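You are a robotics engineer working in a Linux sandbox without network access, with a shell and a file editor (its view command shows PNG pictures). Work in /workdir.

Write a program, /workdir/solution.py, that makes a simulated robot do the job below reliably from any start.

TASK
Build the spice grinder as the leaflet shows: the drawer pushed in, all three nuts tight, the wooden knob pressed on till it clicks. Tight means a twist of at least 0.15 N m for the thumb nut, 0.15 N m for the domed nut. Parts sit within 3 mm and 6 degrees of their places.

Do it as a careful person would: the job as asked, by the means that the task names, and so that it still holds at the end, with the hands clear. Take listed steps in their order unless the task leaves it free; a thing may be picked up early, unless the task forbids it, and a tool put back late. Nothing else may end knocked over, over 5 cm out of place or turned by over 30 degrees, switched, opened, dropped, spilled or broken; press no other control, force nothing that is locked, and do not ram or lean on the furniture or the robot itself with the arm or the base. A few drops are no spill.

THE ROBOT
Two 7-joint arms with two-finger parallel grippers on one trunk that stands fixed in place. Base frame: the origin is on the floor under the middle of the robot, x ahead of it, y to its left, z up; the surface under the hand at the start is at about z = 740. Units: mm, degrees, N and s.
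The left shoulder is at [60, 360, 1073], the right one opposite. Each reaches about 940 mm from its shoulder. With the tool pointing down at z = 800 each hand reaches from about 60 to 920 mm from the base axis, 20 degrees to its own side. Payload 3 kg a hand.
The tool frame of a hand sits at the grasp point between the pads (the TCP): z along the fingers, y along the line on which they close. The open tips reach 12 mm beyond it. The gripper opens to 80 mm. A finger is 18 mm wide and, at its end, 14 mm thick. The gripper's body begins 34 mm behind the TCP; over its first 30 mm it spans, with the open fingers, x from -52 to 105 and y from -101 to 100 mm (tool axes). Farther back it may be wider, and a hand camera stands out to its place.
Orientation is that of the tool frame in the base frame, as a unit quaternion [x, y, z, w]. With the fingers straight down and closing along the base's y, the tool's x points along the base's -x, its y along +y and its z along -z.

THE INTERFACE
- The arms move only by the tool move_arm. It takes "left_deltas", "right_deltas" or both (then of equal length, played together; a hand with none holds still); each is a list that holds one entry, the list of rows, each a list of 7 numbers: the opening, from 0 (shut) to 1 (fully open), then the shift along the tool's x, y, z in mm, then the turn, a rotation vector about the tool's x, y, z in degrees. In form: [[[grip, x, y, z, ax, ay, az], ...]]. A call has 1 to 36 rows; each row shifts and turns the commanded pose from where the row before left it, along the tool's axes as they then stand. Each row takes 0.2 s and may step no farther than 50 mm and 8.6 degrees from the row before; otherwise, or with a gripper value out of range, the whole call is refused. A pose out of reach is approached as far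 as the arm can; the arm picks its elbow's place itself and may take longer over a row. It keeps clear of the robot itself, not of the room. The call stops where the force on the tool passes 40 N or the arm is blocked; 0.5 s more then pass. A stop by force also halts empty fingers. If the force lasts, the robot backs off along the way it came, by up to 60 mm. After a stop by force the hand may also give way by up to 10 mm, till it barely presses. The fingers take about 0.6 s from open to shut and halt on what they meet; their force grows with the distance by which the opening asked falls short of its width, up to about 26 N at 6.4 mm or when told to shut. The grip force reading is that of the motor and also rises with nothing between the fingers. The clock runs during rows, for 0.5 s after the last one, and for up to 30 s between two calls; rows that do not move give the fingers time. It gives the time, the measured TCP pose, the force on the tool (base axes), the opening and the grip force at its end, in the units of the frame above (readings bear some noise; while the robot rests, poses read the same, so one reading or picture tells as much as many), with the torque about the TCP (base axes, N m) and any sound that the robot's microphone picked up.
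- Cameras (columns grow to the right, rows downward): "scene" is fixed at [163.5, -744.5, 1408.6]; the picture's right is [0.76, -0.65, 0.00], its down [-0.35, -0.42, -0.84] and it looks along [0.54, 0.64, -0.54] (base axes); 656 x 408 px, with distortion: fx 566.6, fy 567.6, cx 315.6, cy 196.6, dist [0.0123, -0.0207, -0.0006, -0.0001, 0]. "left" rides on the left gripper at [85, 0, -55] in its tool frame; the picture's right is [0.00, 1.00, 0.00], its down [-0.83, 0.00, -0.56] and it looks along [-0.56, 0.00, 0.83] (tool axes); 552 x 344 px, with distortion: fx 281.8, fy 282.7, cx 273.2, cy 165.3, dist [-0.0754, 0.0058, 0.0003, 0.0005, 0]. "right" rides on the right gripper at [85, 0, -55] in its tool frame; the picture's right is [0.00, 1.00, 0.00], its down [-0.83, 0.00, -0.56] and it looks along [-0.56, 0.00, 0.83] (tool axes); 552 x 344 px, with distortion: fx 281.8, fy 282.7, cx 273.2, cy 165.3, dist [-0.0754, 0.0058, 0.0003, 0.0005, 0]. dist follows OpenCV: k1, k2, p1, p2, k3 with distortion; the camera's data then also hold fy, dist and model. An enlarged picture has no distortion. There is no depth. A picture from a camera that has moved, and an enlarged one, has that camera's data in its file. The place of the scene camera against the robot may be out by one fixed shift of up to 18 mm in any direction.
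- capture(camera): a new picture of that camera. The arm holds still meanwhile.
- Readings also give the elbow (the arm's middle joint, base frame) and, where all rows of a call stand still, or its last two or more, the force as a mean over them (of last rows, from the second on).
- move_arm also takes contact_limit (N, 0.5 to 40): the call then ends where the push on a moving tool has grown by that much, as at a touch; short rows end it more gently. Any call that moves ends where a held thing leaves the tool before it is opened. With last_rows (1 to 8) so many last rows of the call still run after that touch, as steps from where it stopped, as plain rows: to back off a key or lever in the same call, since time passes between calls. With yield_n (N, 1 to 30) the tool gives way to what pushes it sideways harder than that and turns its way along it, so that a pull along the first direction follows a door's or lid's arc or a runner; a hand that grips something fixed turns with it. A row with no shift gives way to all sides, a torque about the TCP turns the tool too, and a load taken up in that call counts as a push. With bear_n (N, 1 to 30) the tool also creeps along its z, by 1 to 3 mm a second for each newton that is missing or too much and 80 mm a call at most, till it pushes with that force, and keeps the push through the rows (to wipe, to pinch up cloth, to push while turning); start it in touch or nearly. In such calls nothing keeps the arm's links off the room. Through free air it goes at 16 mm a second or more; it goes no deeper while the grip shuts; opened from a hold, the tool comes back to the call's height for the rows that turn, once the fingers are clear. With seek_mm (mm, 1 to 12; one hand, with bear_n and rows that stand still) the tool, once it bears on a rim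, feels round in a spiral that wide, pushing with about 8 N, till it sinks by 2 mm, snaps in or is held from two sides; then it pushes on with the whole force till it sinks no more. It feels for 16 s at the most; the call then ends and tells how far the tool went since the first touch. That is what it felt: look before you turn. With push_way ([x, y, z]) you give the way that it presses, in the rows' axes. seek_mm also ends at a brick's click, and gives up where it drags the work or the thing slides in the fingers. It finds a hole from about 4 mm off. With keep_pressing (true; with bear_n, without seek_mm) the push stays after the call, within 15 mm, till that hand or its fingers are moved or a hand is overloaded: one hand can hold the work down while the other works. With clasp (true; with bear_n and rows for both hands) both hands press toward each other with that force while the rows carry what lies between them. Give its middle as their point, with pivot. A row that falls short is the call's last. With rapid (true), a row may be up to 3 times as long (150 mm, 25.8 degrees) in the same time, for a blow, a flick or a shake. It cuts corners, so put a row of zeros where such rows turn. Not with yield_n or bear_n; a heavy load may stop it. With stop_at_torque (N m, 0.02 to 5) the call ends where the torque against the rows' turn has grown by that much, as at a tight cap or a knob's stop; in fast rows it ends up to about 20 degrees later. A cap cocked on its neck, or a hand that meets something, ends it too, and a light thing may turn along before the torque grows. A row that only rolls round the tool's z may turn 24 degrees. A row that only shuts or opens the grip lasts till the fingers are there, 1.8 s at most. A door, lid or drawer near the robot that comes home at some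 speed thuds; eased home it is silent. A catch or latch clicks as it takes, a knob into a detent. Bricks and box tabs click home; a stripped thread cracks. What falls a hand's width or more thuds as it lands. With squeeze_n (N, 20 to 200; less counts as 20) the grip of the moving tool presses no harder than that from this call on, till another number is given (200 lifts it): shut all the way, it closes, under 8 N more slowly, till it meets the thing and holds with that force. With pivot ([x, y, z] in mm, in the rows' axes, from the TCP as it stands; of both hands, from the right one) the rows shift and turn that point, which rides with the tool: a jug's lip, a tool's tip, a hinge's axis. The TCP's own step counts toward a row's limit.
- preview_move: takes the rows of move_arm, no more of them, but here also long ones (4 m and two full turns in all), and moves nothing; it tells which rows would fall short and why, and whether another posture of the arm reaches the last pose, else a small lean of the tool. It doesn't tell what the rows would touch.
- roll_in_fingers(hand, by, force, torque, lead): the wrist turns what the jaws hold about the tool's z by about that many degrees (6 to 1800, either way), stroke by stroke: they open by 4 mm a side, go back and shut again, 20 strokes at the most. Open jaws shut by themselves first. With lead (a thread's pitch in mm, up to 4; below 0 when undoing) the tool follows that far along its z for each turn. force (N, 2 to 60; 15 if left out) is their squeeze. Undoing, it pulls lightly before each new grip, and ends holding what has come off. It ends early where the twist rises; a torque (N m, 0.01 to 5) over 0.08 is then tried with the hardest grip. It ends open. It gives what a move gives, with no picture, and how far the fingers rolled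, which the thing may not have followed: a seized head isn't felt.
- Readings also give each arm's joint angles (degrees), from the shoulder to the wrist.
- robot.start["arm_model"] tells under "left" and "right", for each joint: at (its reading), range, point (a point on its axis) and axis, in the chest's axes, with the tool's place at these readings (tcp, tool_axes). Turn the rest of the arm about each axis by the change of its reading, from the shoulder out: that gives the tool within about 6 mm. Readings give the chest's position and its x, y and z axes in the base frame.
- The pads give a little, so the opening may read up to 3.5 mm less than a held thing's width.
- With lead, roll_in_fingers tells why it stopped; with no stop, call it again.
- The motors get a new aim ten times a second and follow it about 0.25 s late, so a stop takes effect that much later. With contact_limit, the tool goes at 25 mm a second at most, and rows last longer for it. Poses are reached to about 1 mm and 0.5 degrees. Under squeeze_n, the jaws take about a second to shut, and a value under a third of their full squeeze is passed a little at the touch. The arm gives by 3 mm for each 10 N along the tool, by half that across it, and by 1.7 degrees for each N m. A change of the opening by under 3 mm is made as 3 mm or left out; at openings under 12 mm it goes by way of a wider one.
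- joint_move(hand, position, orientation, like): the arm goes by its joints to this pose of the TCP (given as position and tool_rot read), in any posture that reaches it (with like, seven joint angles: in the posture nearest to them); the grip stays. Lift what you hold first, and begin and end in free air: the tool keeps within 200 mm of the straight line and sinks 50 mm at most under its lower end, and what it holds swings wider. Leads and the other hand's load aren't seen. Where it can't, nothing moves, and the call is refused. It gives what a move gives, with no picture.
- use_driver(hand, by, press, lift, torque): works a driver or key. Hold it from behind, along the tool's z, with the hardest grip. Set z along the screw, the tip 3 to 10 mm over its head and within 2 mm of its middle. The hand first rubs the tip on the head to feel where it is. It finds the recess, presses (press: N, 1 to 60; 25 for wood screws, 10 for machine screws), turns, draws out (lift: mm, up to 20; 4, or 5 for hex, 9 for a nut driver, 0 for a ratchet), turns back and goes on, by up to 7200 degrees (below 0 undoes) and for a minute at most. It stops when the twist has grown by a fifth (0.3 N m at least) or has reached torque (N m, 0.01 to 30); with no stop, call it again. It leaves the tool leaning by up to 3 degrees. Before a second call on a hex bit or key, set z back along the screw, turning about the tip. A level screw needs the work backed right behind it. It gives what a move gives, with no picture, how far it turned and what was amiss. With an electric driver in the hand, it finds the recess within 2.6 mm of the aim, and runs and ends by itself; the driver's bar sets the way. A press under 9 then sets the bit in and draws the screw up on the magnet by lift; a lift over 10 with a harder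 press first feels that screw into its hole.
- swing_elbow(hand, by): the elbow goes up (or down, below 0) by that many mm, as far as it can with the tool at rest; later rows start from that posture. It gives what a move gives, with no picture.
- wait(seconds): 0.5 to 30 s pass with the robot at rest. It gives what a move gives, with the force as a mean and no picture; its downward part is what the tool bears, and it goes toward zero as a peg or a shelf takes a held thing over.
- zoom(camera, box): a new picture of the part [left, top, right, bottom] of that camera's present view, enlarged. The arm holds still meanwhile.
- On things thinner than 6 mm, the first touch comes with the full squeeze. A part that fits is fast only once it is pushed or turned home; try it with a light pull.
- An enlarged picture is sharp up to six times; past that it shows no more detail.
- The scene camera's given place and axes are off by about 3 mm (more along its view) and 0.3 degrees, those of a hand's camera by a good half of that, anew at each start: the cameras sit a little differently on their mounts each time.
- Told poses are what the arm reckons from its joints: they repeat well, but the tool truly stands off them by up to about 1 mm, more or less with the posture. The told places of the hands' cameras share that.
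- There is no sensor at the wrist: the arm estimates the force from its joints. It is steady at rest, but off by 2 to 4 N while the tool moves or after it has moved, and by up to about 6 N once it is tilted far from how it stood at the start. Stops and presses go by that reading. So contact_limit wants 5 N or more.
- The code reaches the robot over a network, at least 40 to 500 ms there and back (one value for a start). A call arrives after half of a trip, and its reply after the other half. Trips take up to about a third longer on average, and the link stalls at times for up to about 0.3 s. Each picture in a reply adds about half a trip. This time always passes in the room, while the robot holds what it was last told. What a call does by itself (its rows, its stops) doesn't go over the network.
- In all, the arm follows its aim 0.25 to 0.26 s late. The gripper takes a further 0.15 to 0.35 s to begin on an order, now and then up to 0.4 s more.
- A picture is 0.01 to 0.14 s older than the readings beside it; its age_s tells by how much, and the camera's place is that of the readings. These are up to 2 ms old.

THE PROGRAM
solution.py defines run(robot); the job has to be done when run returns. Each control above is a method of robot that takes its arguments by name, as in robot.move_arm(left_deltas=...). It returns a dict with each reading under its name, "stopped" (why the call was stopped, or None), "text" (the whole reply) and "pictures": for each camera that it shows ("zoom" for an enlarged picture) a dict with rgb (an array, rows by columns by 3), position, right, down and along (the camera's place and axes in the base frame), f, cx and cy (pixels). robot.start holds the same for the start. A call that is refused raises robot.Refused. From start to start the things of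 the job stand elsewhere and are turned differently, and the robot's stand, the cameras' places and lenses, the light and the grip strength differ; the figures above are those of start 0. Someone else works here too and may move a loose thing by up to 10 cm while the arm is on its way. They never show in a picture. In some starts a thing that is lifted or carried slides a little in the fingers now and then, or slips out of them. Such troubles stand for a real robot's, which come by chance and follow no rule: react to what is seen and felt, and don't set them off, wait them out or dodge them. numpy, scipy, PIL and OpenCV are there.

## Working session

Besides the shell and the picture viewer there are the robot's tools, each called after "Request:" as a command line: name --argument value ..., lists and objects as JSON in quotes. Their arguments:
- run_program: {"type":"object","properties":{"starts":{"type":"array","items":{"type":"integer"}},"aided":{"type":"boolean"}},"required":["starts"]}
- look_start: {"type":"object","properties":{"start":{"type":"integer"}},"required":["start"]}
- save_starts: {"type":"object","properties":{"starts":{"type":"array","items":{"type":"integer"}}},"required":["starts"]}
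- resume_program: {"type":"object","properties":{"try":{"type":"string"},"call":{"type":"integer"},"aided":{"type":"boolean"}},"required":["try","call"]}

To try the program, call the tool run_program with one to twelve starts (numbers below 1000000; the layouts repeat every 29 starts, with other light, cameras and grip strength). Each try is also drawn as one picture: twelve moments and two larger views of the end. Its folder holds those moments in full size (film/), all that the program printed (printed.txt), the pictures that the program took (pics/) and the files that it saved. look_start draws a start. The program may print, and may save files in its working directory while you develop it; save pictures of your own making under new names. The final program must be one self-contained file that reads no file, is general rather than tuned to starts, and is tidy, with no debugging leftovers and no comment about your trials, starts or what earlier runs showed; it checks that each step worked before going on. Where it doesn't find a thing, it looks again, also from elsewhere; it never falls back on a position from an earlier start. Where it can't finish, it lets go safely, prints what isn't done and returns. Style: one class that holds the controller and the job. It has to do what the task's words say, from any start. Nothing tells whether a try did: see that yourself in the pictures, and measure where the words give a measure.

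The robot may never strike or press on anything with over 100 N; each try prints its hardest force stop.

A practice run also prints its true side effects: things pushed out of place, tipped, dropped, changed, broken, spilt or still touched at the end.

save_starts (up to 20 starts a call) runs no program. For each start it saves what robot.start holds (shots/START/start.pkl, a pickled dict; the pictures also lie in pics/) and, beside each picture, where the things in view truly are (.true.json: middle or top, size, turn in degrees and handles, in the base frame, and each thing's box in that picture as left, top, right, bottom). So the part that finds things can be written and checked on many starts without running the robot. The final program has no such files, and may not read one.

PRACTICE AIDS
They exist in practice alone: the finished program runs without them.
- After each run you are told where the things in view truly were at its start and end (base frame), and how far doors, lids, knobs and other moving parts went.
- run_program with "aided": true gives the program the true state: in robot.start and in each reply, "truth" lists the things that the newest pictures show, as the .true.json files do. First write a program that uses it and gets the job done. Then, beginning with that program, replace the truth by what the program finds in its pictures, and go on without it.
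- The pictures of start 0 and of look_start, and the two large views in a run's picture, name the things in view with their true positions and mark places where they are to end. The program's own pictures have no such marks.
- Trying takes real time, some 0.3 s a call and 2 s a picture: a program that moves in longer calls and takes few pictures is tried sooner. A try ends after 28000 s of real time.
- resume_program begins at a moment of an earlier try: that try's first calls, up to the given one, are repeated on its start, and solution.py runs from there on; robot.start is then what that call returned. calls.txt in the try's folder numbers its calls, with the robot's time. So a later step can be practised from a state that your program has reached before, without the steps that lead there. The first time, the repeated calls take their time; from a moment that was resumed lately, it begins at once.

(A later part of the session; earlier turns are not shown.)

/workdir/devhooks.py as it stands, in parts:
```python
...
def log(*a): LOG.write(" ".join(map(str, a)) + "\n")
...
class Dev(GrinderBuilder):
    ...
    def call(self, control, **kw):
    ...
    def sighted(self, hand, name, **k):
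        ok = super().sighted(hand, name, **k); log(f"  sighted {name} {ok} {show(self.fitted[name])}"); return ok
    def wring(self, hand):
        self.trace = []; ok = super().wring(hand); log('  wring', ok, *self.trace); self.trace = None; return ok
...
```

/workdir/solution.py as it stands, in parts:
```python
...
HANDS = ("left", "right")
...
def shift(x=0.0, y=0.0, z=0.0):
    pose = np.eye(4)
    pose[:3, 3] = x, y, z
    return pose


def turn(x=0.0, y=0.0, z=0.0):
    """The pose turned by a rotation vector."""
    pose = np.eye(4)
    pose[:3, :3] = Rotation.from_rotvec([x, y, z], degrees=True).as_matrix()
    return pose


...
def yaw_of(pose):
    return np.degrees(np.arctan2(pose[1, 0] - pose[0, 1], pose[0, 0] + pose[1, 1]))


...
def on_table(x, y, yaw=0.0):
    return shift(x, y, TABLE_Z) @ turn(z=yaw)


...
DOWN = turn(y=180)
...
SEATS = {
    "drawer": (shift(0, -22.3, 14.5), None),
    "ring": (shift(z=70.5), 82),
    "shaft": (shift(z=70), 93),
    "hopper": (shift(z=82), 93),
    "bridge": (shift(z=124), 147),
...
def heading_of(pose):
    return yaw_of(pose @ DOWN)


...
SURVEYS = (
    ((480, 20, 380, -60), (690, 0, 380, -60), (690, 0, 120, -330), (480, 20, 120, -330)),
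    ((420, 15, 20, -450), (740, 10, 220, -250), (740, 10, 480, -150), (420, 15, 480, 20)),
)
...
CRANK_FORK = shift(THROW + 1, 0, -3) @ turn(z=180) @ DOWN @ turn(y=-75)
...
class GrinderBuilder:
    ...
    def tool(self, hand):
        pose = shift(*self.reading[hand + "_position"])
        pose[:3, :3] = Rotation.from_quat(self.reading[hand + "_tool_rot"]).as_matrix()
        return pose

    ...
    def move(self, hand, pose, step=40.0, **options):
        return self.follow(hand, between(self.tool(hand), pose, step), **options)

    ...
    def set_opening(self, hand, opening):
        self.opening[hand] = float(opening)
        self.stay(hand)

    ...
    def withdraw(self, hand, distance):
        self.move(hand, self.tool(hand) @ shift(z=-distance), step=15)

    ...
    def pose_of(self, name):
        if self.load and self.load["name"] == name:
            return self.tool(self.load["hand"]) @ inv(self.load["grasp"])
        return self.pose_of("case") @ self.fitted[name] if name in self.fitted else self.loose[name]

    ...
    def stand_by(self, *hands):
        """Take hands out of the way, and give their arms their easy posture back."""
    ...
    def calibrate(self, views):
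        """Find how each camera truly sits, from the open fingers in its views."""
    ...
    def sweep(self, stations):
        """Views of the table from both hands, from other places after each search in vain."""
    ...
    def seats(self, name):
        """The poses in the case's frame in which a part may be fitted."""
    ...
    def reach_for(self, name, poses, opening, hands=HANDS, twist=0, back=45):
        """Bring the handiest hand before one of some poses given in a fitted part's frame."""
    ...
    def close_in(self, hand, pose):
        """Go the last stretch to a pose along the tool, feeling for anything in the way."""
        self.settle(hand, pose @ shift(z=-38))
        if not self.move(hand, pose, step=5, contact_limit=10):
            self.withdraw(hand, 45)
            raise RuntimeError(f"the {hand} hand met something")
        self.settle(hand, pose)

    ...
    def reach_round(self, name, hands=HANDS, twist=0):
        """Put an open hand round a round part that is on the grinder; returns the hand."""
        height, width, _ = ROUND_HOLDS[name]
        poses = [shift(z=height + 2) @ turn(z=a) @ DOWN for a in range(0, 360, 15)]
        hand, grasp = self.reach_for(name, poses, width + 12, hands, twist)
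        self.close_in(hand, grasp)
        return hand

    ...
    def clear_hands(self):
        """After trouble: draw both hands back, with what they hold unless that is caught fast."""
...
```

View /workdir/runs/082_start83/film.png

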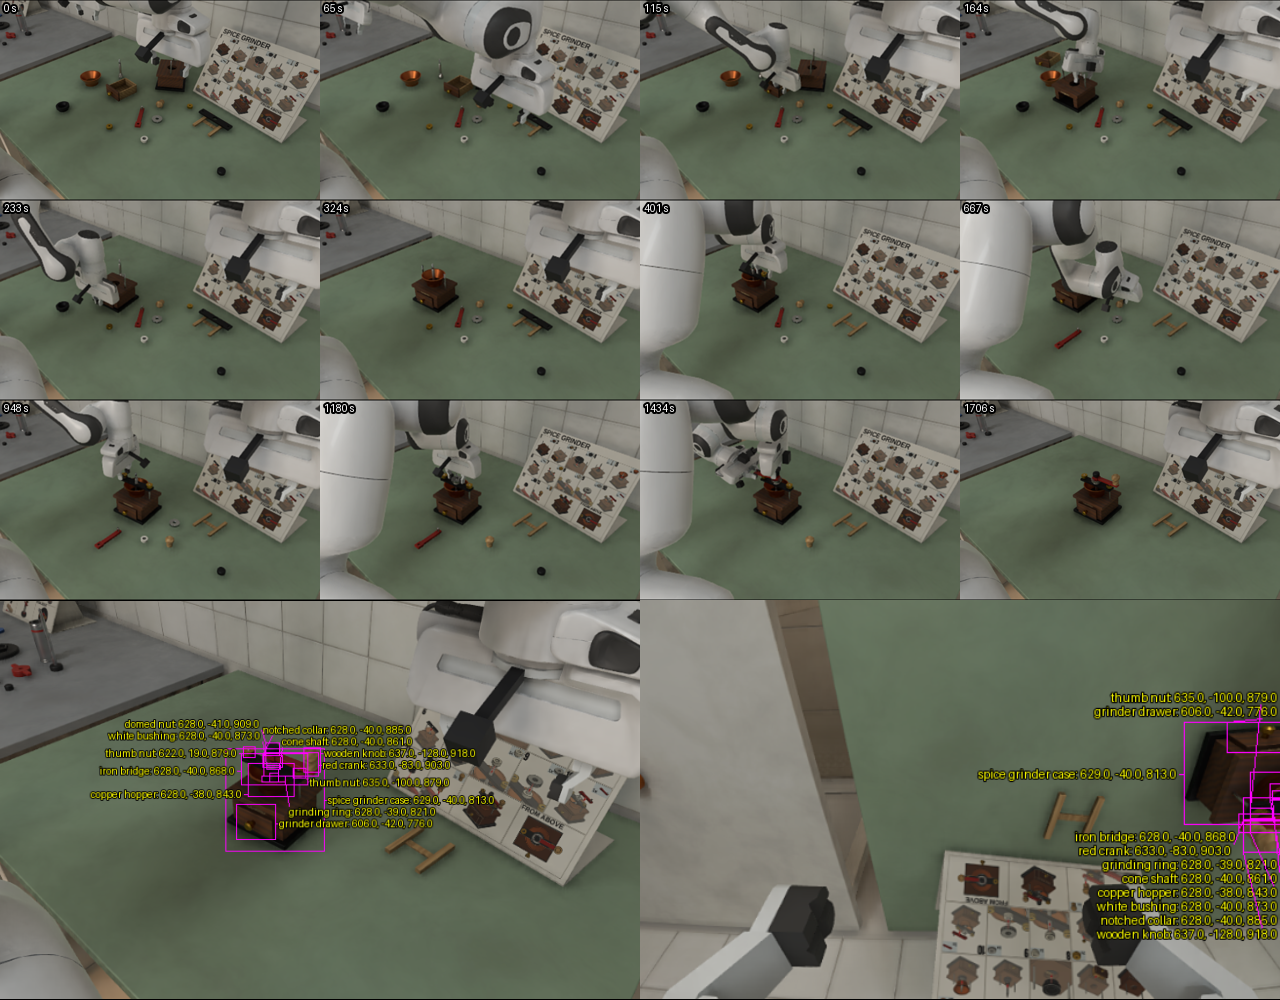

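```bash
cd /workdir && grep -n -i "wring\|torq\| T\[" devhooks.py | head; grep -h -i "wring" runs/081_start*/log.txt | cut -c1-240 | head -n 50; cat e1.py; sed -n 1,200p devhooks.py | cut -c1-190
```

```text
25:            h = 'left' if 'left_deltas' in kw else 'right'; self.trace.append(f"{r[h+'_finger_gap']}/{r[h+'_wrist_torque'][2]}")
49:                c = carry(Q, (44 * (name == 'crank'), 0, size / 2)); t = min(T, key=lambda t: norm(c - t['centre']))
50:                s = f"true-err {c - t['centre']} yaw {t['yaw']} tilt {t['tilt']}"
68:    def wring(self, hand):
69:        self.trace = []; ok = super().wring(hand); log('  wring', ok, *self.trace); self.trace = None; return ok
94:        C = [t for t in T if t['name'] == 'spice grinder case']
100:                c = carry(inv(case), t['centre']); k = n if n != 'thumb nut' else 'first thumb nut' if c[0] > 0 else 'second thumb nut'
101:                e = c - carry(SEATS[k][0], (44 * (n == 'crank'), 0, t['size'][2] / 2))
  wring True 35.0/0.14 21.7/0.07 21.9/0.24 22.6/0.26 23.2/0.07 23.2/0.01 22.4/-0.14 21.9/0.21 22.2/0.2 23.2/0.22 23.2/0.07 22.6/-0.09 34.8/-0.07 34.8/-0.03
  wring True 36.9/0.04 21.7/-0.04 21.7/0.17 21.7/0.16 21.7/0.14 21.7/0.21 21.7/0.2 21.9/0.27 21.9/0.27 22.8/0.22 23.2/0.12 23.0/0.07 37.0/0.05 37.0/-0.08
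  wring True 39.3/0.06 24.3/0.06 24.5/0.23 25.3/0.26 25.5/0.24 24.9/0.07 24.3/0.26 24.5/0.18 24.7/0.25 25.1/0.21 25.5/0.17 25.1/0.02 39.0/-0.02 39.0/0.1
  wring True 34.7/0.08 21.4/0.13 21.5/0.37 21.8/0.62 22.6/0.2 22.9/0.14 22.6/-0.09 21.5/-0.05 21.6/0.19 22.6/0.17 22.9/-0.01 22.6/0.12 34.6/0.1 34.6/-0.05
  wring True 35.9/-0.05 21.7/0.03 21.7/0.24 21.7/0.25 21.7/0.23 21.7/0.26 21.7/0.28 21.7/0.47 21.7/0.43 21.7/0.5 21.7/0.45 22.1/0.47 36.1/0.07 36.1/-0.08 22.2/0.05 22.9/0.23 23.2/0.08 22.8/-0.1 21.8/0.09 21.7/0.52 21.7/0.38 22.6/0.41 23.0/0
  wring True 39.4/-0.3 24.2/-0.26 24.4/0.16 25.0/0.37 25.1/0.13 24.6/0.0 24.2/0.12 24.4/0.12 25.0/0.02 25.0/-0.05 24.6/-0.14 24.2/-0.02 39.4/-0.26 39.4/0.1
  wring True 34.9/0.01 23.0/-0.01 23.2/0.19 22.9/0.1 22.1/-0.06 21.7/0.22 21.7/0.39 21.7/0.34 21.8/0.39 22.7/0.34 23.2/0.18 23.1/0.14 35.1/0.14 35.1/-0.03
  wring True 34.9/0.06 21.7/0.07 21.7/0.1 21.7/0.23 21.8/0.38 21.8/0.45 21.7/0.22 21.7/0.25 21.8/0.25 22.7/0.34 23.1/0.18 23.0/0.05 35.0/-0.03 35.0/-0.03
  wring True 38.2/0.08 25.2/0.11 25.2/0.3 25.3/0.33 25.1/0.24 24.6/0.24 24.4/0.22 24.9/0.34 25.3/0.27 25.1/0.1 24.5/0.21 24.4/0.21 38.4/0.07 38.4/0.23
  wring True 35.0/-0.04 23.2/-0.01 23.2/0.07 22.7/0.05 21.8/-0.02 21.6/0.08 21.6/0.19 21.8/0.19 21.8/0.21 22.7/0.33 23.2/0.15 23.0/0.06 35.0/0.01 35.0/-0.06
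  wring True 35.8/0.01 22.7/-0.02 23.2/0.18 23.0/0.03 22.4/-0.04 21.8/0.09 21.6/0.27 21.6/0.12 21.6/0.22 21.6/0.33 21.6/0.38 21.8/0.37 35.8/0.03 35.8/-0.05 21.8/0.04 21.8/0.3 22.7/0.25 23.2/0.19 23.0/0.05 22.4/0.03 21.8/0.3 22.1/0.38 23.0/0
  wring True 39.5/0.04 24.4/0.05 24.4/0.25 24.4/0.16 24.9/0.38 25.2/0.27 25.2/0.14 24.6/0.02 24.4/0.26 24.9/0.29 25.2/0.24 25.2/0.14 39.2/0.01 39.2/-0.03
  wring True 36.0/0.24 21.6/0.28 21.6/0.66 21.9/0.46 22.8/0.34 23.1/0.34 22.8/0.22 21.9/0.14 21.6/0.32 22.5/0.46 23.1/0.38 23.1/0.06 36.0/-0.02 36.0/0.09
  wring True 34.8/0.19 21.6/0.26 21.6/0.42 21.6/0.26 21.6/0.37 21.6/0.27 21.6/0.26 21.6/0.27 21.6/0.19 21.6/0.18 21.6/0.38 21.6/0.63 34.8/0.31 34.8/0.01 21.6/0.1 21.6/0.49 21.6/0.51 21.6/0.54 21.6/0.37 21.9/0.68 22.2/0.52 23.1/0.29 23.1/0.3
  wring True 38.7/0.0 24.3/-0.04 24.3/0.36 24.6/0.57 25.2/0.35 25.2/0.28 24.6/0.26 24.3/0.55 24.6/0.41 25.2/0.45 25.2/0.38 24.6/0.25 38.7/0.21 38.7/0.3
  wring True 36.9/0.05 21.6/0.05 21.6/0.25 21.6/0.4 21.6/0.44 21.7/0.33 22.2/0.38 22.9/0.33 23.1/0.3 22.6/0.03 21.6/0.05 21.9/0.58 36.9/0.17 36.9/-0.05
  wring True 36.9/-0.03 21.4/0.03 21.6/0.17 21.6/0.17 21.6/0.37 21.6/0.23 21.6/0.42 21.6/0.33 21.6/0.47 21.6/0.57 21.6/0.3 21.6/0.48 36.6/0.1 36.6/-0.19 21.6/-0.1 21.6/0.33 21.7/0.28 21.7/0.47 21.7/0.52 22.1/0.49 22.9/0.41 23.0/0.32 22.6/0.
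  wring True 38.9/0.0 24.8/-0.03 24.8/0.14 25.1/0.3 25.2/0.25 24.8/0.07 24.2/0.18 24.6/0.4 25.1/0.3 25.2/0.08 24.8/-0.09 24.2/0.35 39.2/0.08 39.2/-0.04
  wring True 35.0/-0.08 21.5/-0.05 21.5/0.37 21.8/0.46 22.2/0.38 23.0/0.3 23.0/0.29 22.5/-0.07 21.5/0.08 22.0/0.39 22.8/0.36 23.0/0.24 35.0/0.07 35.0/0.11
  wring True 36.8/0.01 21.5/0.02 21.5/0.05 21.5/0.19 21.5/0.19 21.5/0.22 21.5/0.28 21.5/0.18 21.5/0.24 21.5/0.22 21.5/0.24 21.5/0.35 36.5/0.17 36.5/0.05 21.5/0.12 21.5/0.33 21.5/0.33 21.5/0.39 21.5/0.41 21.5/0.34 21.5/0.38 21.8/0.48 21.8/0.
  wring True 40.0/0.06 24.5/0.03 25.0/0.41 25.2/0.21 24.8/0.17 24.2/0.39 24.5/0.45 25.0/0.4 25.2/0.1 24.8/0.18 24.2/0.2 24.5/0.44 40.2/0.05 40.2/0.13
  wring True 34.9/0.03 21.8/0.18 21.8/0.37 21.8/0.48 22.1/0.44 22.7/0.51 23.0/0.16 22.7/0.05 21.8/0.15 21.8/0.6 22.7/0.45 23.0/0.4 34.9/0.16 34.9/-0.17
  wring True 35.8/-0.11 21.4/-0.06 21.4/0.13 21.4/0.1 21.4/0.38 21.4/0.34 21.4/0.3 21.4/0.18 21.4/0.39 21.4/0.33 21.4/0.51 21.4/0.19 35.5/0.04 35.5/-0.05 21.4/-0.1 21.4/0.19 21.8/0.41 21.8/0.3 21.8/0.25 21.8/0.53 21.8/0.54 21.8/0.21 21.8/0.
  wring True 39.4/0.01 24.0/-0.07 24.3/0.25 24.3/0.05 24.3/0.03 24.3/0.35 24.3/0.24 24.3/0.31 25.0/0.53 25.0/0.27 24.6/0.17 24.0/0.24 39.0/0.07 39.0/0.01
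  wring True 36.0/0.03 22.0/0.06 22.0/0.38 22.3/0.31 23.0/0.08 23.0/-0.02 22.3/-0.07 21.6/0.28 22.0/0.34 22.7/0.26 23.0/0.14 22.7/0.05 35.6/0.19 35.6/0.06
  wring True 35.6/-0.17 23.0/-0.08 22.3/0.01 21.6/0.13 21.6/0.18 21.6/0.09 21.6/0.27 21.6/0.14 21.6/0.11 21.6/0.22 21.6/0.36 21.6/0.15 35.6/-0.03 35.6/0.13 21.6/0.05 21.6/0.12 21.6/0.18 21.6/0.21 21.6/0.43 21.6/0.18 21.6/0.5 21.6/0.4 21.6/0
  wring True 38.5/0.01 24.5/-0.14 24.5/0.16 24.8/0.48 25.2/0.32 24.8/0.05 24.5/0.12 24.5/0.36 24.8/0.27 25.2/0.14 24.8/0.1 24.5/0.16 38.2/-0.03 38.2/-0.08
  wring True 35.9/0.06 21.8/0.04 21.8/0.31 22.3/0.21 23.0/0.28 23.3/0.02 23.0/-0.16 22.1/-0.28 22.1/-0.02 23.0/0.11 23.3/0.05 23.0/-0.14 36.0/-0.17 36.0/-0.12
  wring True 34.9/-0.09 21.8/-0.06 21.8/-0.03 21.8/0.03 21.8/0.18 21.8/0.12 21.8/0.08 21.8/0.07 21.8/0.13 21.8/0.28 21.8/0.34 22.4/0.07 34.5/-0.12 34.5/-0.11
  wring True 38.8/0.04 24.8/0.08 25.0/0.25 25.5/0.37 25.2/0.15 24.7/0.2 24.5/0.23 25.2/0.37 25.2/0.21 25.3/0.28 25.2/0.14 24.7/0.08 38.6/-0.03 38.6/0.06
  wring True 35.9/0.05 23.1/0.07 23.3/0.19 22.9/0.04 22.0/0.02 21.8/0.23 22.0/0.26 22.9/0.23 23.3/0.18 23.1/-0.07 22.2/-0.14 21.8/0.22 35.9/-0.13 35.9/-0.07
  wring True 34.8/0.02 21.8/0.02 21.8/0.19 21.8/0.1 21.8/0.05 21.8/0.25 21.8/0.22 21.8/0.16 21.8/0.2 21.8/0.35 22.2/0.27 23.1/0.12 35.0/-0.07 35.0/0.01
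  wring True 39.4/0.01 24.4/-0.05 24.4/0.06 24.4/0.1 25.1/0.21 25.3/0.27 25.1/0.07 24.4/0.16 24.4/0.25 25.1/0.17 25.5/0.18 25.1/0.13 39.2/0.03 39.2/0.04
  wring True 35.0/-0.08 21.5/-0.08 21.8/0.21 21.8/0.34 22.2/0.27 23.0/0.03 23.2/0.1 22.8/-0.11 21.8/-0.18 22.0/0.29 22.8/0.25 23.0/0.26 35.0/0.02 35.0/-0.1
  wring True 36.8/-0.04 21.5/-0.03 21.5/0.2 21.5/0.11 21.5/0.07 21.5/0.13 21.5/0.27 21.5/0.16 21.5/0.25 21.5/0.44 21.8/0.37 21.8/0.35 36.8/-0.01 36.8/0.03 21.8/0.05 21.8/0.34 21.8/0.53 22.2/0.36 23.0/0.08 23.0/0.09 22.5/-0.11 21.8/-0.11 21.
  wring True 39.5/0.13 24.2/0.26 24.2/0.41 24.2/0.32 24.2/0.25 24.2/0.43 24.5/0.45 24.8/0.22 25.0/0.66 25.2/0.19 24.8/0.29 24.2/0.35 39.2/0.1 39.2/0.16
def run(robot):
    b=resumed(robot,'079_start9',27); b.mark('A'); b.mishaps=[]
    b.recover(); log(show(b.loose['drawer']), b.truth.get('drawer'))
    b.devrun('case','ring')
import pickle, time, os, traceback, glob
np.set_printoptions(precision=2, suppress=True, linewidth=200)
LOG = open('log.txt', 'w', buffering=1)
VIEWS = []
def log(*a): LOG.write(" ".join(map(str, a)) + "\n")
_print = print
def print(*a):
    _print(*a); log('!!', *a)
    import sys
    if sys.exc_info()[0] not in (None, RuntimeError): log(traceback.format_exc()[-900:])
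def show(P): return 'None' if P is None else f"{P[:3,3].round(2)} y{yaw_of(P):.2f} t{tilt_of(P):.2f}"
_fit = fit_pose; LAST = {}
def fit_pose(*a, **k):
    P, q = _fit(*a, **k); (q > LAST.get('q', -1)) and LAST.update(q=q, P=P); return P, q
_share = colour_share
def colour_share(*a):
    c = _share(*a); LAST['c'] = c; return c
TRUE = {'spice grinder case':'case','grinder drawer':'drawer','grinding ring':'ring','cone shaft':'shaft','copper hopper':'hopper','iron bridge':'bridge','white bushing':'bushing','notched c
class Dev(GrinderBuilder):
    n = 0; truth = {}; nv = 0; t0 = time.time()
    def call(self, control, **kw):
        r = super().call(control, **kw); self.n += 1
        seen = {}
        if self.trace is not None:
            h = 'left' if 'left_deltas' in kw else 'right'; self.trace.append(f"{r[h+'_finger_gap']}/{r[h+'_wrist_torque'][2]}")
        for t in r.get('truth') or []: seen.setdefault(TRUE.get(t['name']), []).append(t)
        self.truth.update(seen)
        extra = ' | '.join(l[:200] for l in r['text'].split('\n') if not l.startswith(('left_','right_','chest','clock','left joints','right joints','stops so','stopped')))
        if control not in ('capture', 'zoom'):
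            hs = [kw['hand']] if 'hand' in kw else [h for h in HANDS if h + '_deltas' in kw]; h = (hs + ["left"])[0]
            opts = {k: v for k, v in kw.items() if not k.endswith('deltas') and k not in ('hand', 'push_way')}
            if hs and self.loose and len(hs) == 1:
                J = np.array([r[h + '_joint angles']]); M = solve_arm(self.arms[h], [self.tool(h)])[0]; pts = self.obstacles()
                cr, cm = np.min(forearm_clearance(self.arms[h], J, pts)), np.min(forearm_clearance(self.arms[h], M, pts))
                if VERBOSE or cr < 10 or 'leant' in extra: extra += f" ARM real {J[0].round().tolist()} c{cr:.0f} model {M[0].round().tolist()} c{cm:.0f} el {self.drift(h)[0].round().tolist(
            if r['stopped'] or extra or opts or VERBOSE:
                log(f"   #{self.n} {r['clock']:.0f}s {h[0]} {opts} p{r[h+'_position']} F{r[h+'_wrist_force']} gap {r[h+'_finger_gap']} {(r['stopped'] or '')[:90]} {extra}")
        return r
    def look(self, hand, around=None):
        v = super().look(hand, around); self.nv += 1; v['n'] = self.n
        pickle.dump(dict({k: x for k, x in v.items() if k != 'rgb'}, png=cv2.imencode('.png', v['rgb'][..., ::-1])[1], poses={n: self.pose_of(n) for n in self.names()}, truth=dict(self.truth
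        return v
    def measure(self, name, views, *a, **k):
        LAST.clear(); P0 = self.pose_of(name); P = super().measure(name, views, *a, **k)
        if views:
            Q = LAST['P']; T = self.truth.get('thumb nut' if 'thumb' in name else name); s = ''
            if T:
                size = max(x['high'][2] for x in SOLIDS[name][:2] if x['frame'][2,2] > .9) if name not in ('case', 'crank') else 147 if name == 'case' else 25
                c = carry(Q, (44 * (name == 'crank'), 0, size / 2)); t = min(T, key=lambda t: norm(c - t['centre']))
                s = f"true-err {c - t['centre']} yaw {t['yaw']} tilt {t['tilt']}"
            d = inv(views[0]['tool'])[:3, :3]
            log(f"  see #{views[-1]['n']} {name}: {'OK' if P is not None else 'FAIL'} q{LAST['q']:.2f} c{LAST['c']:.2f} {show(Q)} moved(tool) {d @ (Q - P0)[:3, 3]} {d @ rotation_of(Q @ inv(P
        return P
    def settle(self, hand, pose):
        n = self.n; super().settle(hand, pose); e = inv(pose) @ self.tool(hand)
        if self.n - n > 4 or VERBOSE: log(f"  settle {self.n - n} calls err {e[:3,3]} {rotation_of(e)}")
    def pick(self, name, hand, way):
        P = self.loose[name] @ way['taken']; h, lean = heading_and_lean(P)
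        log(f" pick {name} {hand} at {P[:3,3].round(0)} heading {h:.0f} lean {lean.round(0)}"); super().pick(name, hand, way); log(f"  gap {self.gap(hand)}")
    def put_down(self, goal): log(f" put down {show(goal)}"); super().put_down(goal)
    def slide_case(self, goal): log(f" slide {show(goal)}"); super().slide_case(goal)
    def push_case(self, hand, push, goal): log(f" push {hand} {show(goal)} {heading_and_lean(goal @ push)}"); super().push_case(hand, push, goal)
    def drag(self, name, hand, touch, way): log(f" drag {name} {hand} {touch[:3,3]} {heading_and_lean(touch)} {way}"); super().drag(name, hand, touch, way)
    def survey(self):
        v = super().survey(); log(' survey', {n[:6]: (*P[:2, 3].round().tolist(), round(yaw_of(P))) for n, P in self.loose.items()}); return v
    def sighted(self, hand, name, **k):
        ok = super().sighted(hand, name, **k); log(f"  sighted {name} {ok} {show(self.fitted[name])}"); return ok
    def wring(self, hand):
        self.trace = []; ok = super().wring(hand); log('  wring', ok, *self.trace); self.trace = None; return ok
    trace = None
    def recover(self):
        self.mark('RECOVER'); super().recover(); self.mark('RECOVERED')
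    def attempt(self, label, step):
        self.mark(label); return super().attempt(label, step)
    STATE = ('opening', 'camera_fix', 'table_colour', 'loose', 'fitted', 'load', 'arms', 'n', 'lens', 'reading', 'clicked', 'flats', 'mishaps', 'wanted')
    def mark(self, label):
        log(f"== {label} (call {self.n}, {self.reading['clock']:.0f} s, real {time.time() - self.t0:.0f})")
        pickle.dump({k: getattr(self, k, None) for k in self.STATE} | dict(reading={k: v for k, v in self.reading.items() if k not in ('pictures', 'truth')}), open(f'state{self.n:04}.pkl', '
    def devrun(self, first=None, last=None, retry=True):
        go = first is None
        for label, step in self.steps():
            go = go or label == first
            if go:
                try:
                    if retry:
                        if not self.attempt(label, step): return self.audit()
                    else: self.mark(label); step()
                except Exception: log(traceback.format_exc()[-900:]); print('FAILED', label); return
                if label == last: break
        if last is None: self.clear_hands(); self.stand_by(*HANDS)
        self.mark('end'); self.audit()
    def audit(self):
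        T = self.call('capture', camera='scene').get('truth') or []
        C = [t for t in T if t['name'] == 'spice grinder case']
        if not C: return
        case = on_table(*C[0]['centre'][:2], C[0]['yaw']); out = []
        for t in T:
            n = TRUE.get(t['name'])
            if n and n != 'case':
                c = carry(inv(case), t['centre']); k = n if n != 'thumb nut' else 'first thumb nut' if c[0] > 0 else 'second thumb nut'
                e = c - carry(SEATS[k][0], (44 * (n == 'crank'), 0, t['size'][2] / 2))
                out.append(f"{n[:5]} {e.round(1).tolist()} t{t['tilt']}" + (f" y{wrap(t['yaw'] - C[0]['yaw']):.0f}" if n in ('crank', 'drawer') else ''))
        log('AUDIT', '; '.join(out))
VERBOSE = False
def resumed(robot, tr, n):
    b = Dev(robot); b.__dict__.update(pickle.load(open(f'/workdir/runs/{tr}/state{n:04}.pkl', 'rb')), reading=dict(b.reading)); return b
def run(robot):
    Dev(robot).devrun()
def constructed(robot, upto, case):
    b = Dev(robot); b.arms = {h: arm_model(dict(pickle.load(open('/workdir/shots/1/start.pkl', 'rb')), **{k: robot.start[k] for k in ('chest position', 'chest axes', 'arm_model') if k in rob
    b.loose['case'] = on_table(*case)
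    for n in SEATS:
        if n == upto: break
        b.fitted[n] = SEATS[n][0]
    return b
```

```bash
cd /workdir && sed -n 686,900p src/70_job.py | cut -c1-150
```

```text
        height, width, _ = ROUND_HOLDS[name]
        poses = [shift(z=height + 2) @ turn(z=a) @ DOWN for a in range(0, 360, 15)]
        hand, grasp = self.reach_for(name, poses, width + 12, hands, twist)
        self.close_in(hand, grasp)
        return hand

    def unwind(self, hand, room):
        """Roll the tool until the arm's last joint has some room to both of its ends."""
        low, high = self.arms[hand]["range"][6]
        for _ in range(3):
            wrist = self.reading[hand + "_joint angles"][6]
            angle = np.clip(wrist, low + room, high - room) - wrist
            if abs(angle) > 10:
                self.move(hand, self.tool(hand) @ turn(z=angle * wrist_sense(self.arms[hand])))

    def roll(self, hand, degrees):
        """Spin a nut down lightly, until the twist rises or it has gone so far."""
        reply = dict(stopped=None)
        while degrees > 60 and not reply["stopped"]:
            reply = self.call("roll_in_fingers", hand=hand, by=min(degrees, 1800), force=15,
                              torque=0.2, lead=1.0)
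            degrees -= max(reply["fingers rolled"], 300)
        self.opening[hand] = self.gap(hand)
        self.unwind(hand, 85)

    def wring(self, hand):
        """Turn a nut with the hardest grip. It is tight once its corners push the jaws apart."""
        middle, opening = self.tool(hand), self.opening[hand]
        for _ in range(4):
            self.move(hand, middle @ turn(z=-45))
            self.set_opening(hand, 0)
            gaps = []
            for _ in range(10):
                self.move(hand, self.tool(hand) @ turn(z=9))
                gaps.append(self.gap(hand))
                if gaps[-1] < opening / 2:
                    raise RuntimeError("the nut has rolled out of the fingers")
            self.set_opening(hand, opening)
            tight = np.max(gaps - np.minimum.accumulate(gaps)) > 0.55
            if tight:
                break
        self.move(hand, middle)
        return tight

    def tighten(self, name, hands=HANDS, turns=None):
        """Turn a nut tight, or just run it down by some turns."""
        hand, tight = self.reach_round(name, hands, twist=50), False
        for _ in range(1 if turns else 4):
            self.roll(hand, 360 * (turns or 9))
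            tight = not turns and self.wring(hand)
            if tight:
                break
        self.withdraw(hand, 45)
        self.fitted[name] = shift(z=SEATS[name][0][2, 3] - self.fitted[name][2, 3]) @ self.fitted[name]
        seen = self.sighted(hand, name, slewed=True)
        if not turns and not (tight and seen and self.seated(name, SEATS[name][0])):
            raise RuntimeError(f"the {name} is not tight")

    def crank_seats(self):
        """Seats in which one hand can hold the crank still while the other turns its nut."""
        case, points, options = self.loose["case"], self.points("crank"), []
        nut = [case @ shift(z=180) @ turn(z=a) @ DOWN for a in range(0, 360, 60)]
        for holder, turner, side in (("left", "right", 1), ("right", "left", -1)):
            yaws = np.arange(100, 171, 10)
            seats = [SEATS["crank"][0] @ turn(z=side * yaw - yaw_of(case)) for yaw in yaws]
            costs = self.strain(holder, [case @ seat @ CRANK_FORK for seat in seats], 30, points)
            costs += self.strain(turner, nut, 36, points).min() + np.abs(yaws - 130) / 10
            options += [(cost, seat) for cost, seat in zip(costs, seats) if cost < np.inf]
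        return [seat for _, seat in sorted(options, key=lambda option: option[0])[:4]]

    def fit_crank(self):
        """Put the crank on the shaft, and twist it until it sinks over the square."""
        seat = self.take("crank")
        hand = self.load["hand"]
        goal = self.lower("crank", seat, 11.5)
        for _ in range(3):
            for angles in (range(0, 50, 2), range(48, -50, -2), range(-48, 1, 2)):
                start = self.tool(hand) @ turn(z=-angles[0])
                self.bear_down(hand, [start @ turn(z=angle) for angle in angles], 5)
            if self.pose_of("crank")[2, 3] < goal[2, 3] + 3.5:
                return self.leave("crank", seat)
        raise RuntimeError("the crank does not sink over the square")

    def tighten_domed_nut(self):
        """One hand keeps the crank from turning while the other turns the nut."""
        holder = HANDS[int(self.pose_of("crank")[1, 0] < 0)]
        turner, = set(HANDS) - {holder}
        self.stand_by(*HANDS)
        fork = shift(z=SEATS["crank"][0][2, 3] - self.fitted["crank"][2, 3]) @ CRANK_FORK
        self.close_in(*self.reach_for("crank", [fork], 40, [holder]))
        self.set_opening(holder, 20)
        self.tighten("domed nut", [turner])
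        self.fitted["crank"] = SEATS["crank"][0] @ turn(z=yaw_of(self.fitted["crank"]))
        self.stand_by(turner)
        self.set_opening(holder, 40)
        self.withdraw(holder, 60)
        self.stand_by(holder)

    def swing_crank(self, tolerance):
        """By its nut, turn the shaft until the crank points as the leaflet shows.

        The jaws line the nut up with its flats, so later grips keep to those of the first.
        """
        for _ in range(7):
            poses = [shift(z=26) @ turn(z=self.flats + a) @ DOWN for a in range(0, 360, 30)]
            twist = min(70, abs(yaw_of(self.fitted["crank"])))
            hand, grasp = self.reach_for("crank", poses, 37, twist=twist)
            angle = np.clip(-yaw_of(self.fitted["crank"]), -70, 70)
            if abs(angle) < tolerance:
                return
            self.close_in(hand, grasp)
            self.set_opening(hand, 0)
            self.move(hand, self.tool(hand) @ turn(z=-angle))
            self.set_opening(hand, 37)
            self.withdraw(hand, 45)
            self.fitted["crank"] = turn(z=angle) @ self.fitted["crank"]
            if not self.sighted(hand, "crank"):
                raise RuntimeError("the crank is not seen")
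            self.flats = heading_of(inv(self.pose_of("crank")) @ self.tool(hand))
        if abs(yaw_of(self.fitted["crank"])) > tolerance + 1:
            raise RuntimeError("the crank does not point the right way")

    def right_shaft(self):
        """Pressing the knob tips the shaft. Nudge it over by its nut, and ease it back upright."""
        poses = [shift(z=26) @ turn(z=a) @ DOWN for a in (90, 270)]
        hand, around = self.reach_for("crank", poses, 37)
        self.close_in(hand, around)
        self.move(hand, shift(*-15 * self.pose_of("crank")[:2, 0]) @ around, step=2, contact_limit=9)
        self.move(hand, around, step=1)
        self.righted = True
        self.withdraw(hand, 45)
        if not self.sighted(hand, "crank"):
            raise RuntimeError("the crank is not seen")

    def fit_knob(self):
        """Set the knob on its pin, and bear on it with shut fingers until it clicks."""
        self.clicked &= "knob" in self.fitted
        self.fit_part("knob")
        hand = self.touch("knob", (0, 0, 37))
        for force in (14, 22, 30):
            if not self.clicked:
                self.bear_down(hand, [self.tool(hand)] * 8, force)
        if not self.clicked:
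            self.move(hand, self.tool(hand) @ shift(z=18), step=0.6)
        self.stand_off(hand, "crank")
        seen = self.sighted(hand, "knob")
        if not (seen or self.clicked):
            del self.fitted["knob"]
        if not (seen and self.clicked and self.seated("knob", self.seats("knob")[0], 4)):
            raise RuntimeError("the knob has not clicked on")

    def steps(self):
        step = functools.partial
        first, second = "first thumb nut", "second thumb nut"
        return [
            ("find", self.survey),
            ("case", self.station_case),
            ("drawer", self.fit_drawer),
            ("push", self.push_drawer),
            *[(name, step(self.fit_part, name)) for name in ("ring", "shaft", "hopper", "bridge")],
            ("seat bridge", self.press_bridge),
            (first, step(self.fit_part, first)),
            ("run down", step(self.tighten, first, turns=5.4)),
            (second, step(self.fit_part, second)),
            ("tighten second", step(self.tighten, second)),
            ("tighten first", step(self.tighten, first)),
            *[(name, step(self.fit_part, name)) for name in ("bushing", "collar")],
            ("crank", self.fit_crank),
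            ("domed nut", step(self.fit_part, "domed nut")),
            ("tighten domed", self.tighten_domed_nut),
            ("swing", step(self.swing_crank, 5)),
            ("knob", self.fit_knob),
            ("right shaft", self.right_shaft),
            ("swing back", step(self.swing_crank, 1)),
        ]

    def clear_hands(self):
        """After trouble: draw both hands back, with what they hold unless that is caught fast."""
        for hand in sorted(HANDS, key=lambda h: -self.tool(h)[2, 3]):
            if self.carried(hand) and self.load["stops"] > 1:
                name = self.load["name"]
                self.let_go()
                del self.loose[name]
            if self.carried(hand):
                self.move(hand, raised(self.tool(hand), 10), step=5)
                continue
            if self.tool(hand)[2, 3] < HIGH - 20:
                self.set_opening(hand, min(80, max(self.gap(hand), self.opening[hand]) + 9))
                self.withdraw(hand, 45)
            self.unwind(hand, 25)
            self.opening[hand] = 80.0
            try:
                self.stand_by(hand)
            except RuntimeError:
                self.escape(hand)

    def free_hands(self):
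        """Draw the hands back, and put down what is still in one of them."""
        self.clear_hands()
        if self.load:
            hand, name, grasp = (self.load[key] for key in ("hand", "name", "grasp"))
            places = self.places_aside(name, self.loose["case"])
            if may_tip(name) and is_tipped(self.pose_of(name)):
                places += self.places_to_lie(name, self.loose["case"], [lie for lie, _ in lies(name)])
            if not places:
                raise RuntimeError(f"there is no room for the {name}")
            costs = self.strain(hand, [raised(place, 4) @ grasp for place, _ in places],
                                self.gap(hand) + 9, self.points(name)) + [cost for _, cost in places]
            self.put_down(places[np.argmin(costs)][0])

    def recover(self):
        self.free_hands()
        self.survey()
        name = self.wanted
        if name in self.loose and may_tip(name) and self.loose[name][2, 3] < TABLE_Z + 60:
```

```bash
cd /workdir && sed -n 1,75p src/60_robot.py | cut -c1-150; grep -n "def reach_for" -A32 src/70_job.py | cut -c1-150; grep -n "def survey" -A30 src/*.py | cut -c1-160; grep -n "CRANK_FORK =" src/*.py; tail -n 2 runs/082_start133/calls.txt runs/082_start81/calls.txt; grep -n "def constructed" -A8 devhooks.py; cat build.py; md5sum solution.py clean_v9.py
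```

```text
# ---------------------------------------------------------------- the robot and the job

CAMERA_MOUNT = shift(85, 0, -55) @ turn(y=-34.21) @ turn(z=90)
STANDBY = {"left": shift(450, 520, 1160) @ DOWN, "right": shift(450, -520, 1160) @ DOWN}
# Rounds of looks over the table: x, lean, y of the left hand, y of the right hand.
SURVEYS = (
    ((480, 20, 380, -60), (690, 0, 380, -60), (690, 0, 120, -330), (480, 20, 120, -330)),
    ((420, 15, 20, -450), (740, 10, 220, -250), (740, 10, 480, -150), (420, 15, 480, 20)),
)
SIDESTEPS = ((0, 0), (-40, 25), (0, -45), (10, 45))
SEARCH_ORDER = ("leaflet", "case", "drawer", "hopper", "bridge", "rest", "crank", "ring", "knob",
                "collar", "bushing", "first thumb nut", "second thumb nut", "domed nut", "shaft")
# In the case's frame: room to work round it, to slide it, and to bring the drawer.
CASE_ROOM = block(None, 110, 102, (-30, 300))
SLIDING_ROOM = block(None, 88, 80, (-30, 300))
DRAWER_ROOM = (block(None, (-58, 80), (-222, 0), (11, 300)),
               block(None, (-115, 160), (-290, 0), (70, 300)))
# The fingers that stop the crank straddle its far end; that hand lies below the other one.
CRANK_FORK = shift(THROW + 1, 0, -3) @ turn(z=180) @ DOWN @ turn(y=-75)
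UNDER_CRANK = list(itertools.product((66, 77, 88, 99), (-8, 8), range(-135, 0, 12)))
# For each way in which the case can be pushed, how far from its middle the fingers meet it.
WALLS = {0: 62, 90: 66.3, 180: 62, 270: 58}
DRAG_STANCES = [turn(z=heading) @ DOWN @ turn(y=lean) @ shift(9 * np.sign(lean), 0, -12)
                for heading in range(0, 360, 30) for lean in (-20, 20, 40, 55)]
HIGH = TABLE_Z + 235
FARTHEST = 980
SURROUNDINGS = list(itertools.product((-18, 18), (-18, 18), (-25, 8)))
# The way of the drawer's leading corner into the case: shifts from its seat, and the drawer's turn.
DRAWER_ENTRY = ((-3, -110, 2, 5), (-3, -102, 2, 5), (-3, -100, 0, 5), (-3, -94, 0, 5),
                (1.6, -94, 0, 5), (1.6, -94, 0, 2.5), (1.6, -94, 0, 0), (0.5, -86, 0, 0))
PECKS = ((0, 0), (1.5, 0), (-1.5, 0), (0, 1.3), (0, -1.3), (3, 0), (-3, 0))


class GrinderBuilder:
    """Drives both arms and builds the grinder. A step that fails raises RuntimeError."""

    def __init__(self, robot):
        self.robot = robot
        self.reading = dict(robot.start)
        self.arms = {hand: arm_model(robot.start, hand) for hand in HANDS}
        self.opening = dict.fromkeys(HANDS, 80.0)
        self.lens = {}
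        self.camera_fix = {}
        self.table_colour = {}
        self.loose = {}
        self.fitted = {}
        self.load = None
        self.clicked = False
        self.righted = False
        self.lenient = False
        self.misses = 0
        self.flats = 0.0
        self.wanted = None
        self.approach = None
        self.mishaps = []
        self.headroom = 0
        self.reserve = 0

    # ------------------------------------------------------------ moving

    def call(self, control, **arguments):
        reply = getattr(self.robot, control)(**arguments)
        self.reading.update(reply)
        self.clicked |= bool(re.search("heard:.*(snap|click)", reply["text"]))
        return reply

    def tool(self, hand):
        pose = shift(*self.reading[hand + "_position"])
        pose[:3, :3] = Rotation.from_quat(self.reading[hand + "_tool_rot"]).as_matrix()
        return pose

    def gap(self, hand):
        return self.reading[hand + "_finger_gap"]

609:    def reach_for(self, name, poses, opening, hands=HANDS, twist=0, back=45):
610-        """Bring the handiest hand before one of some poses given in a fitted part's frame."""
611-        frame, points, options = levelled(self.pose_of(name)), self.points(name), []
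612-        for hand in hands:
613-            costs = self.strain(hand, [frame @ pose for pose in poses], opening, points, twist)
614-            way = norm(self.tool(hand)[:3, 3] - frame[:3, 3]) / 100
615-            options.append((costs.min() + way, hand, np.argmin(costs)))
616-        cost, hand, best = min(options)
617-        if cost == np.inf:
618-            raise RuntimeError(f"the {name} is out of reach")
619-        self.make_way(hand, *hands)
620-        self.opening[hand] = 80.0 if opening == 0 else opening
621-        self.approach = hand, frame @ poses[best]
622-        self.travel(hand, frame @ poses[best] @ shift(z=-back), floor=0)
623-        self.sighted(hand, name)
624-        pose = levelled(self.pose_of(name)) @ poses[best]
625-        if norm((pose - frame @ poses[best])[:3, 3]) > 20:
626-            raise RuntimeError(f"the {name} is not where it was")
627-        self.opening[hand] = opening
628-        return hand, pose
629-
630-    def close_in(self, hand, pose):
631-        """Go the last stretch to a pose along the tool, feeling for anything in the way."""
632-        self.settle(hand, pose @ shift(z=-38))
633-        if not self.move(hand, pose, step=5, contact_limit=10):
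634-            self.withdraw(hand, 45)
635-            raise RuntimeError(f"the {hand} hand met something")
636-        self.settle(hand, pose)
637-
638-    def push_drawer(self):
639-        seat, touch = SEATS["drawer"][0], shift(0, -72, 30) @ turn(z=90) @ DOWN
640-        hand, before = self.reach_for("drawer", [shift(y=-18) @ touch], 0, back=140)
641-        home = self.loose["case"] @ seat @ touch
src/60_robot.py:469:    def survey(self):
src/60_robot.py-470-        """Find everything that lies on the table, from further places where need be."""
src/60_robot.py-471-        missing = [name for name in SEARCH_ORDER if name not in self.fitted
src/60_robot.py-472-                   and not (self.load and self.load["name"] == name)]
src/60_robot.py-473-        views, known, before = [], [], dict(self.loose)
src/60_robot.py-474-        for stations in SURVEYS:
src/60_robot.py-475-            any_way = bool(self.loose)
src/60_robot.py-476-            views += self.sweep(stations)
src/60_robot.py-477-            if len(self.camera_fix) < len(HANDS):
src/60_robot.py-478-                self.calibrate(views)
src/60_robot.py-479-            wall = wall_distance(views)
src/60_robot.py-480-            for name in [name for name in missing if name in self.loose]:
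src/60_robot.py-481-                guess = grounded(name, self.loose[name])
src/60_robot.py-482-                pose, likeness = self.match(name, guess, views, self.solids(name, *self.fitted))
src/60_robot.py-483-                if likeness:
src/60_robot.py-484-                    self.loose[name] = pose
src/60_robot.py-485-                    known += placed(self.body(name), pose)
src/60_robot.py-486-                    missing.remove(name)
src/60_robot.py-487-            for name in list(missing):
src/60_robot.py-488-                for pose in self.search(name, views, known, wall, lies(name)[:None if any_way else 1]):
src/60_robot.py-489-                    self.loose[name] = self.facing(pose, views) if name == "case" else pose
src/60_robot.py-490-                    if not (any_way and name in SEATS) or self.inspect(name):
src/60_robot.py-491-                        known += placed(self.body(name), self.loose[name])
src/60_robot.py-492-                        missing.remove(name)
src/60_robot.py-493-                        break
src/60_robot.py-494-                    del self.loose[name]
src/60_robot.py-495-            if not missing:
src/60_robot.py-496-                break
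src/60_robot.py-497-        for name in (before.keys() - {self.wanted}) & set(missing):
src/60_robot.py-498-            if self.wanted in self.loose and self.hides(self.wanted, before[name]):
src/60_robot.py-499-                self.loose[name] = before[name]
src/60_robot.py:20:CRANK_FORK = shift(THROW + 1, 0, -3) @ turn(z=180) @ DOWN @ turn(y=-75)
==> runs/082_start133/calls.txt <==
704 1462.0 s move_arm
705 1462.8 s move_arm

==> runs/082_start81/calls.txt <==
656 1371.4 s move_arm
657 1372.8 s swing_elbow
109:def constructed(robot, upto, case):
110-    b = Dev(robot); b.arms = {h: arm_model(dict(pickle.load(open('/workdir/shots/1/start.pkl', 'rb')), **{k: robot.start[k] for k in ('chest position', 'chest axes', 'arm_model') if k in robot.start}), h) for h in HANDS} if 0 else b.arms
111-    b.loose['case'] = on_table(*case)
112-    for n in SEATS:
113-        if n == upto: break
114-        b.fitted[n] = SEATS[n][0]
115-    return b
import glob,sys
def text(dev=False):
    s='\n'.join(open(f).read().rstrip('\n')+'\n' for f in sorted(glob.glob('/workdir/src/*.py')))
    return s
if __name__=='__main__':
    s=text()
    open('/workdir/core.py','w').write(s)
    extra=''.join('\n\n'+open(f).read() for f in sys.argv[1:] if f!='core')
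    if sys.argv[1:]!=['core']: open('/workdir/solution.py','w').write(s+extra)
ced34fa489e383f5006c56849d1918ca  solution.py
ced34fa489e383f5006c56849d1918ca  clean_v9.py
```

```bash
cd /workdir && cat > e5.py <<'EOF'
def yaws(b):
    T = b.call('capture', camera='scene').get('truth') or []
    for h in HANDS: T = T + (b.call('capture', camera=h).get('truth') or [])
    return sorted({(t['name'], tuple(t['centre']), t['yaw']) for t in T if 'nut' in t['name'] or 'crank' in t['name']})
def swing_to(b, target):
    for _ in range(4):
        angle = np.clip(target - yaw_of(b.fitted['crank']), -60, 60)
        if abs(angle) < 12: return
        poses = [shift(z=26) @ turn(z=b.flats + a) @ DOWN for a in range(0, 360, 30)]
        hand, grasp = b.reach_for('crank', poses, 37, twist=60)
        b.close_in(hand, grasp); b.set_opening(hand, 0); b.move(hand, b.tool(hand) @ turn(z=-angle)); b.set_opening(hand, 37); b.withdraw(hand, 45)
        b.fitted['crank'] = turn(z=angle) @ b.fitted['crank']; b.fitted['knob'] = turn(z=angle) @ b.fitted['knob']
        b.sighted(hand, 'crank'); b.flats = heading_of(inv(b.pose_of('crank')) @ b.tool(hand))
def probe(b, name, hands=HANDS):
    hand = b.reach_round(name, hands, twist=50)
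    log('PROBE', name, 'before', yaws(b)); b.wring(hand); b.withdraw(hand, 45); log('PROBE', name, 'after', yaws(b)); b.stand_by(hand)
def run(robot):
    b = Dev(robot)
    C = [t for t in b.call('capture', camera='scene')['truth'] if t['name'] == 'spice grinder case'][0]
    b.loose['case'] = on_table(*C['centre'][:2], C['yaw'])
    for n in SEATS: b.fitted[n] = SEATS[n][0]
    b.fitted['knob'] = b.seats('knob')[0]
    b.calibrate(b.sweep(SURVEYS[0])); b.stand_by(*HANDS)
    log('PROBE end state', yaws(b))
    def domed():
        holder = HANDS[int(b.pose_of('crank')[1, 0] < 0)]; turner, = set(HANDS) - {holder}
        knob = b.fitted.pop('knob')
        try:
            b.close_in(*b.reach_for('crank', [shift(z=-4) @ CRANK_FORK], 40, [holder])); b.set_opening(holder, 20)
        finally: b.fitted['knob'] = knob
        probe(b, 'domed nut', [turner]); b.set_opening(holder, 40); b.withdraw(holder, 60); b.stand_by(holder)
    for step in (lambda: probe(b, 'second thumb nut'), domed, lambda: swing_to(b, 100), lambda: probe(b, 'first thumb nut')):
        try: step()
        except Exception: log(traceback.format_exc()[-700:]); b.clear_hands()
EOF
python build.py devhooks.py e5.py && python -c "import ast;ast.parse(open('solution.py').read())"
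```

```text
(no output)
```

Request:
resume_program --try "082_start133" --call 705 --aided true

```text
start 133: the program ran to its end; ended at 1595 s after 111 calls; force stops 0; side effects: none; picture: runs/083_start133/film.png
truly, at the start (base frame, mm): spice grinder case middle [742.0, 49.0, 813.0], turned -90.0 degrees; grinder drawer middle [550.0, 204.0, 762.0], turned 113.0 degrees; grinding ring middle [830.0, 216.0, 751.0], turned -24.0 degrees; cone shaft middle [823.0, 334.0, 791.0], turned -71.0 degrees; copper hopper middle [509.0, 405.0, 761.0], turned 86.0 degrees; iron bridge middle [785.0, -155.0, 754.0], turned -106.0 degrees; white bushing middle [551.0, 90.0, 747.0], turned 146.0 degrees; notched collar middle [622.0, -5.0, 744.0], turned 26.0 degrees; red crank middle [880.0, 75.0, 752.0], turned -53.0 degrees; thumb nut middle [681.0, -332.0, 747.0], turned 31.0 degrees; thumb nut middle [444.0, -154.0, 747.0], turned 178.0 degrees; domed nut middle [803.0, -330.0, 749.0], turned 149.0 degrees; wooden knob middle [503.0, -63.0, 754.0], turned -173.0 degrees; grinder parts rest middle [759.0, -147.0, 745.0], turned -106.0 degrees
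truly, at the end (base frame, mm): spice grinder case middle [704.0, 21.0, 813.0], turned -142.0 degrees; grinder drawer middle [691.0, 39.0, 776.0], turned -142.0 degrees; grinding ring middle [703.0, 21.0, 821.0], turned -2.0 degrees; cone shaft middle [704.0, 21.0, 861.0], turned -54.0 degrees; copper hopper middle [704.0, 22.0, 843.0], turned 92.0 degrees; iron bridge middle [704.0, 22.0, 868.0], turned -142.0 degrees; white bushing middle [704.0, 21.0, 873.0], turned 172.0 degrees; notched collar middle [704.0, 21.0, 885.0], turned 15.0 degrees; red crank middle [735.0, -10.0, 902.0], turned -45.0 degrees; thumb nut middle [657.0, -15.0, 879.0], turned 105.0 degrees; domed nut middle [705.0, 20.0, 909.0], turned 180.0 degrees; wooden knob middle [767.0, -43.0, 916.0], turned 26.0 degrees
```

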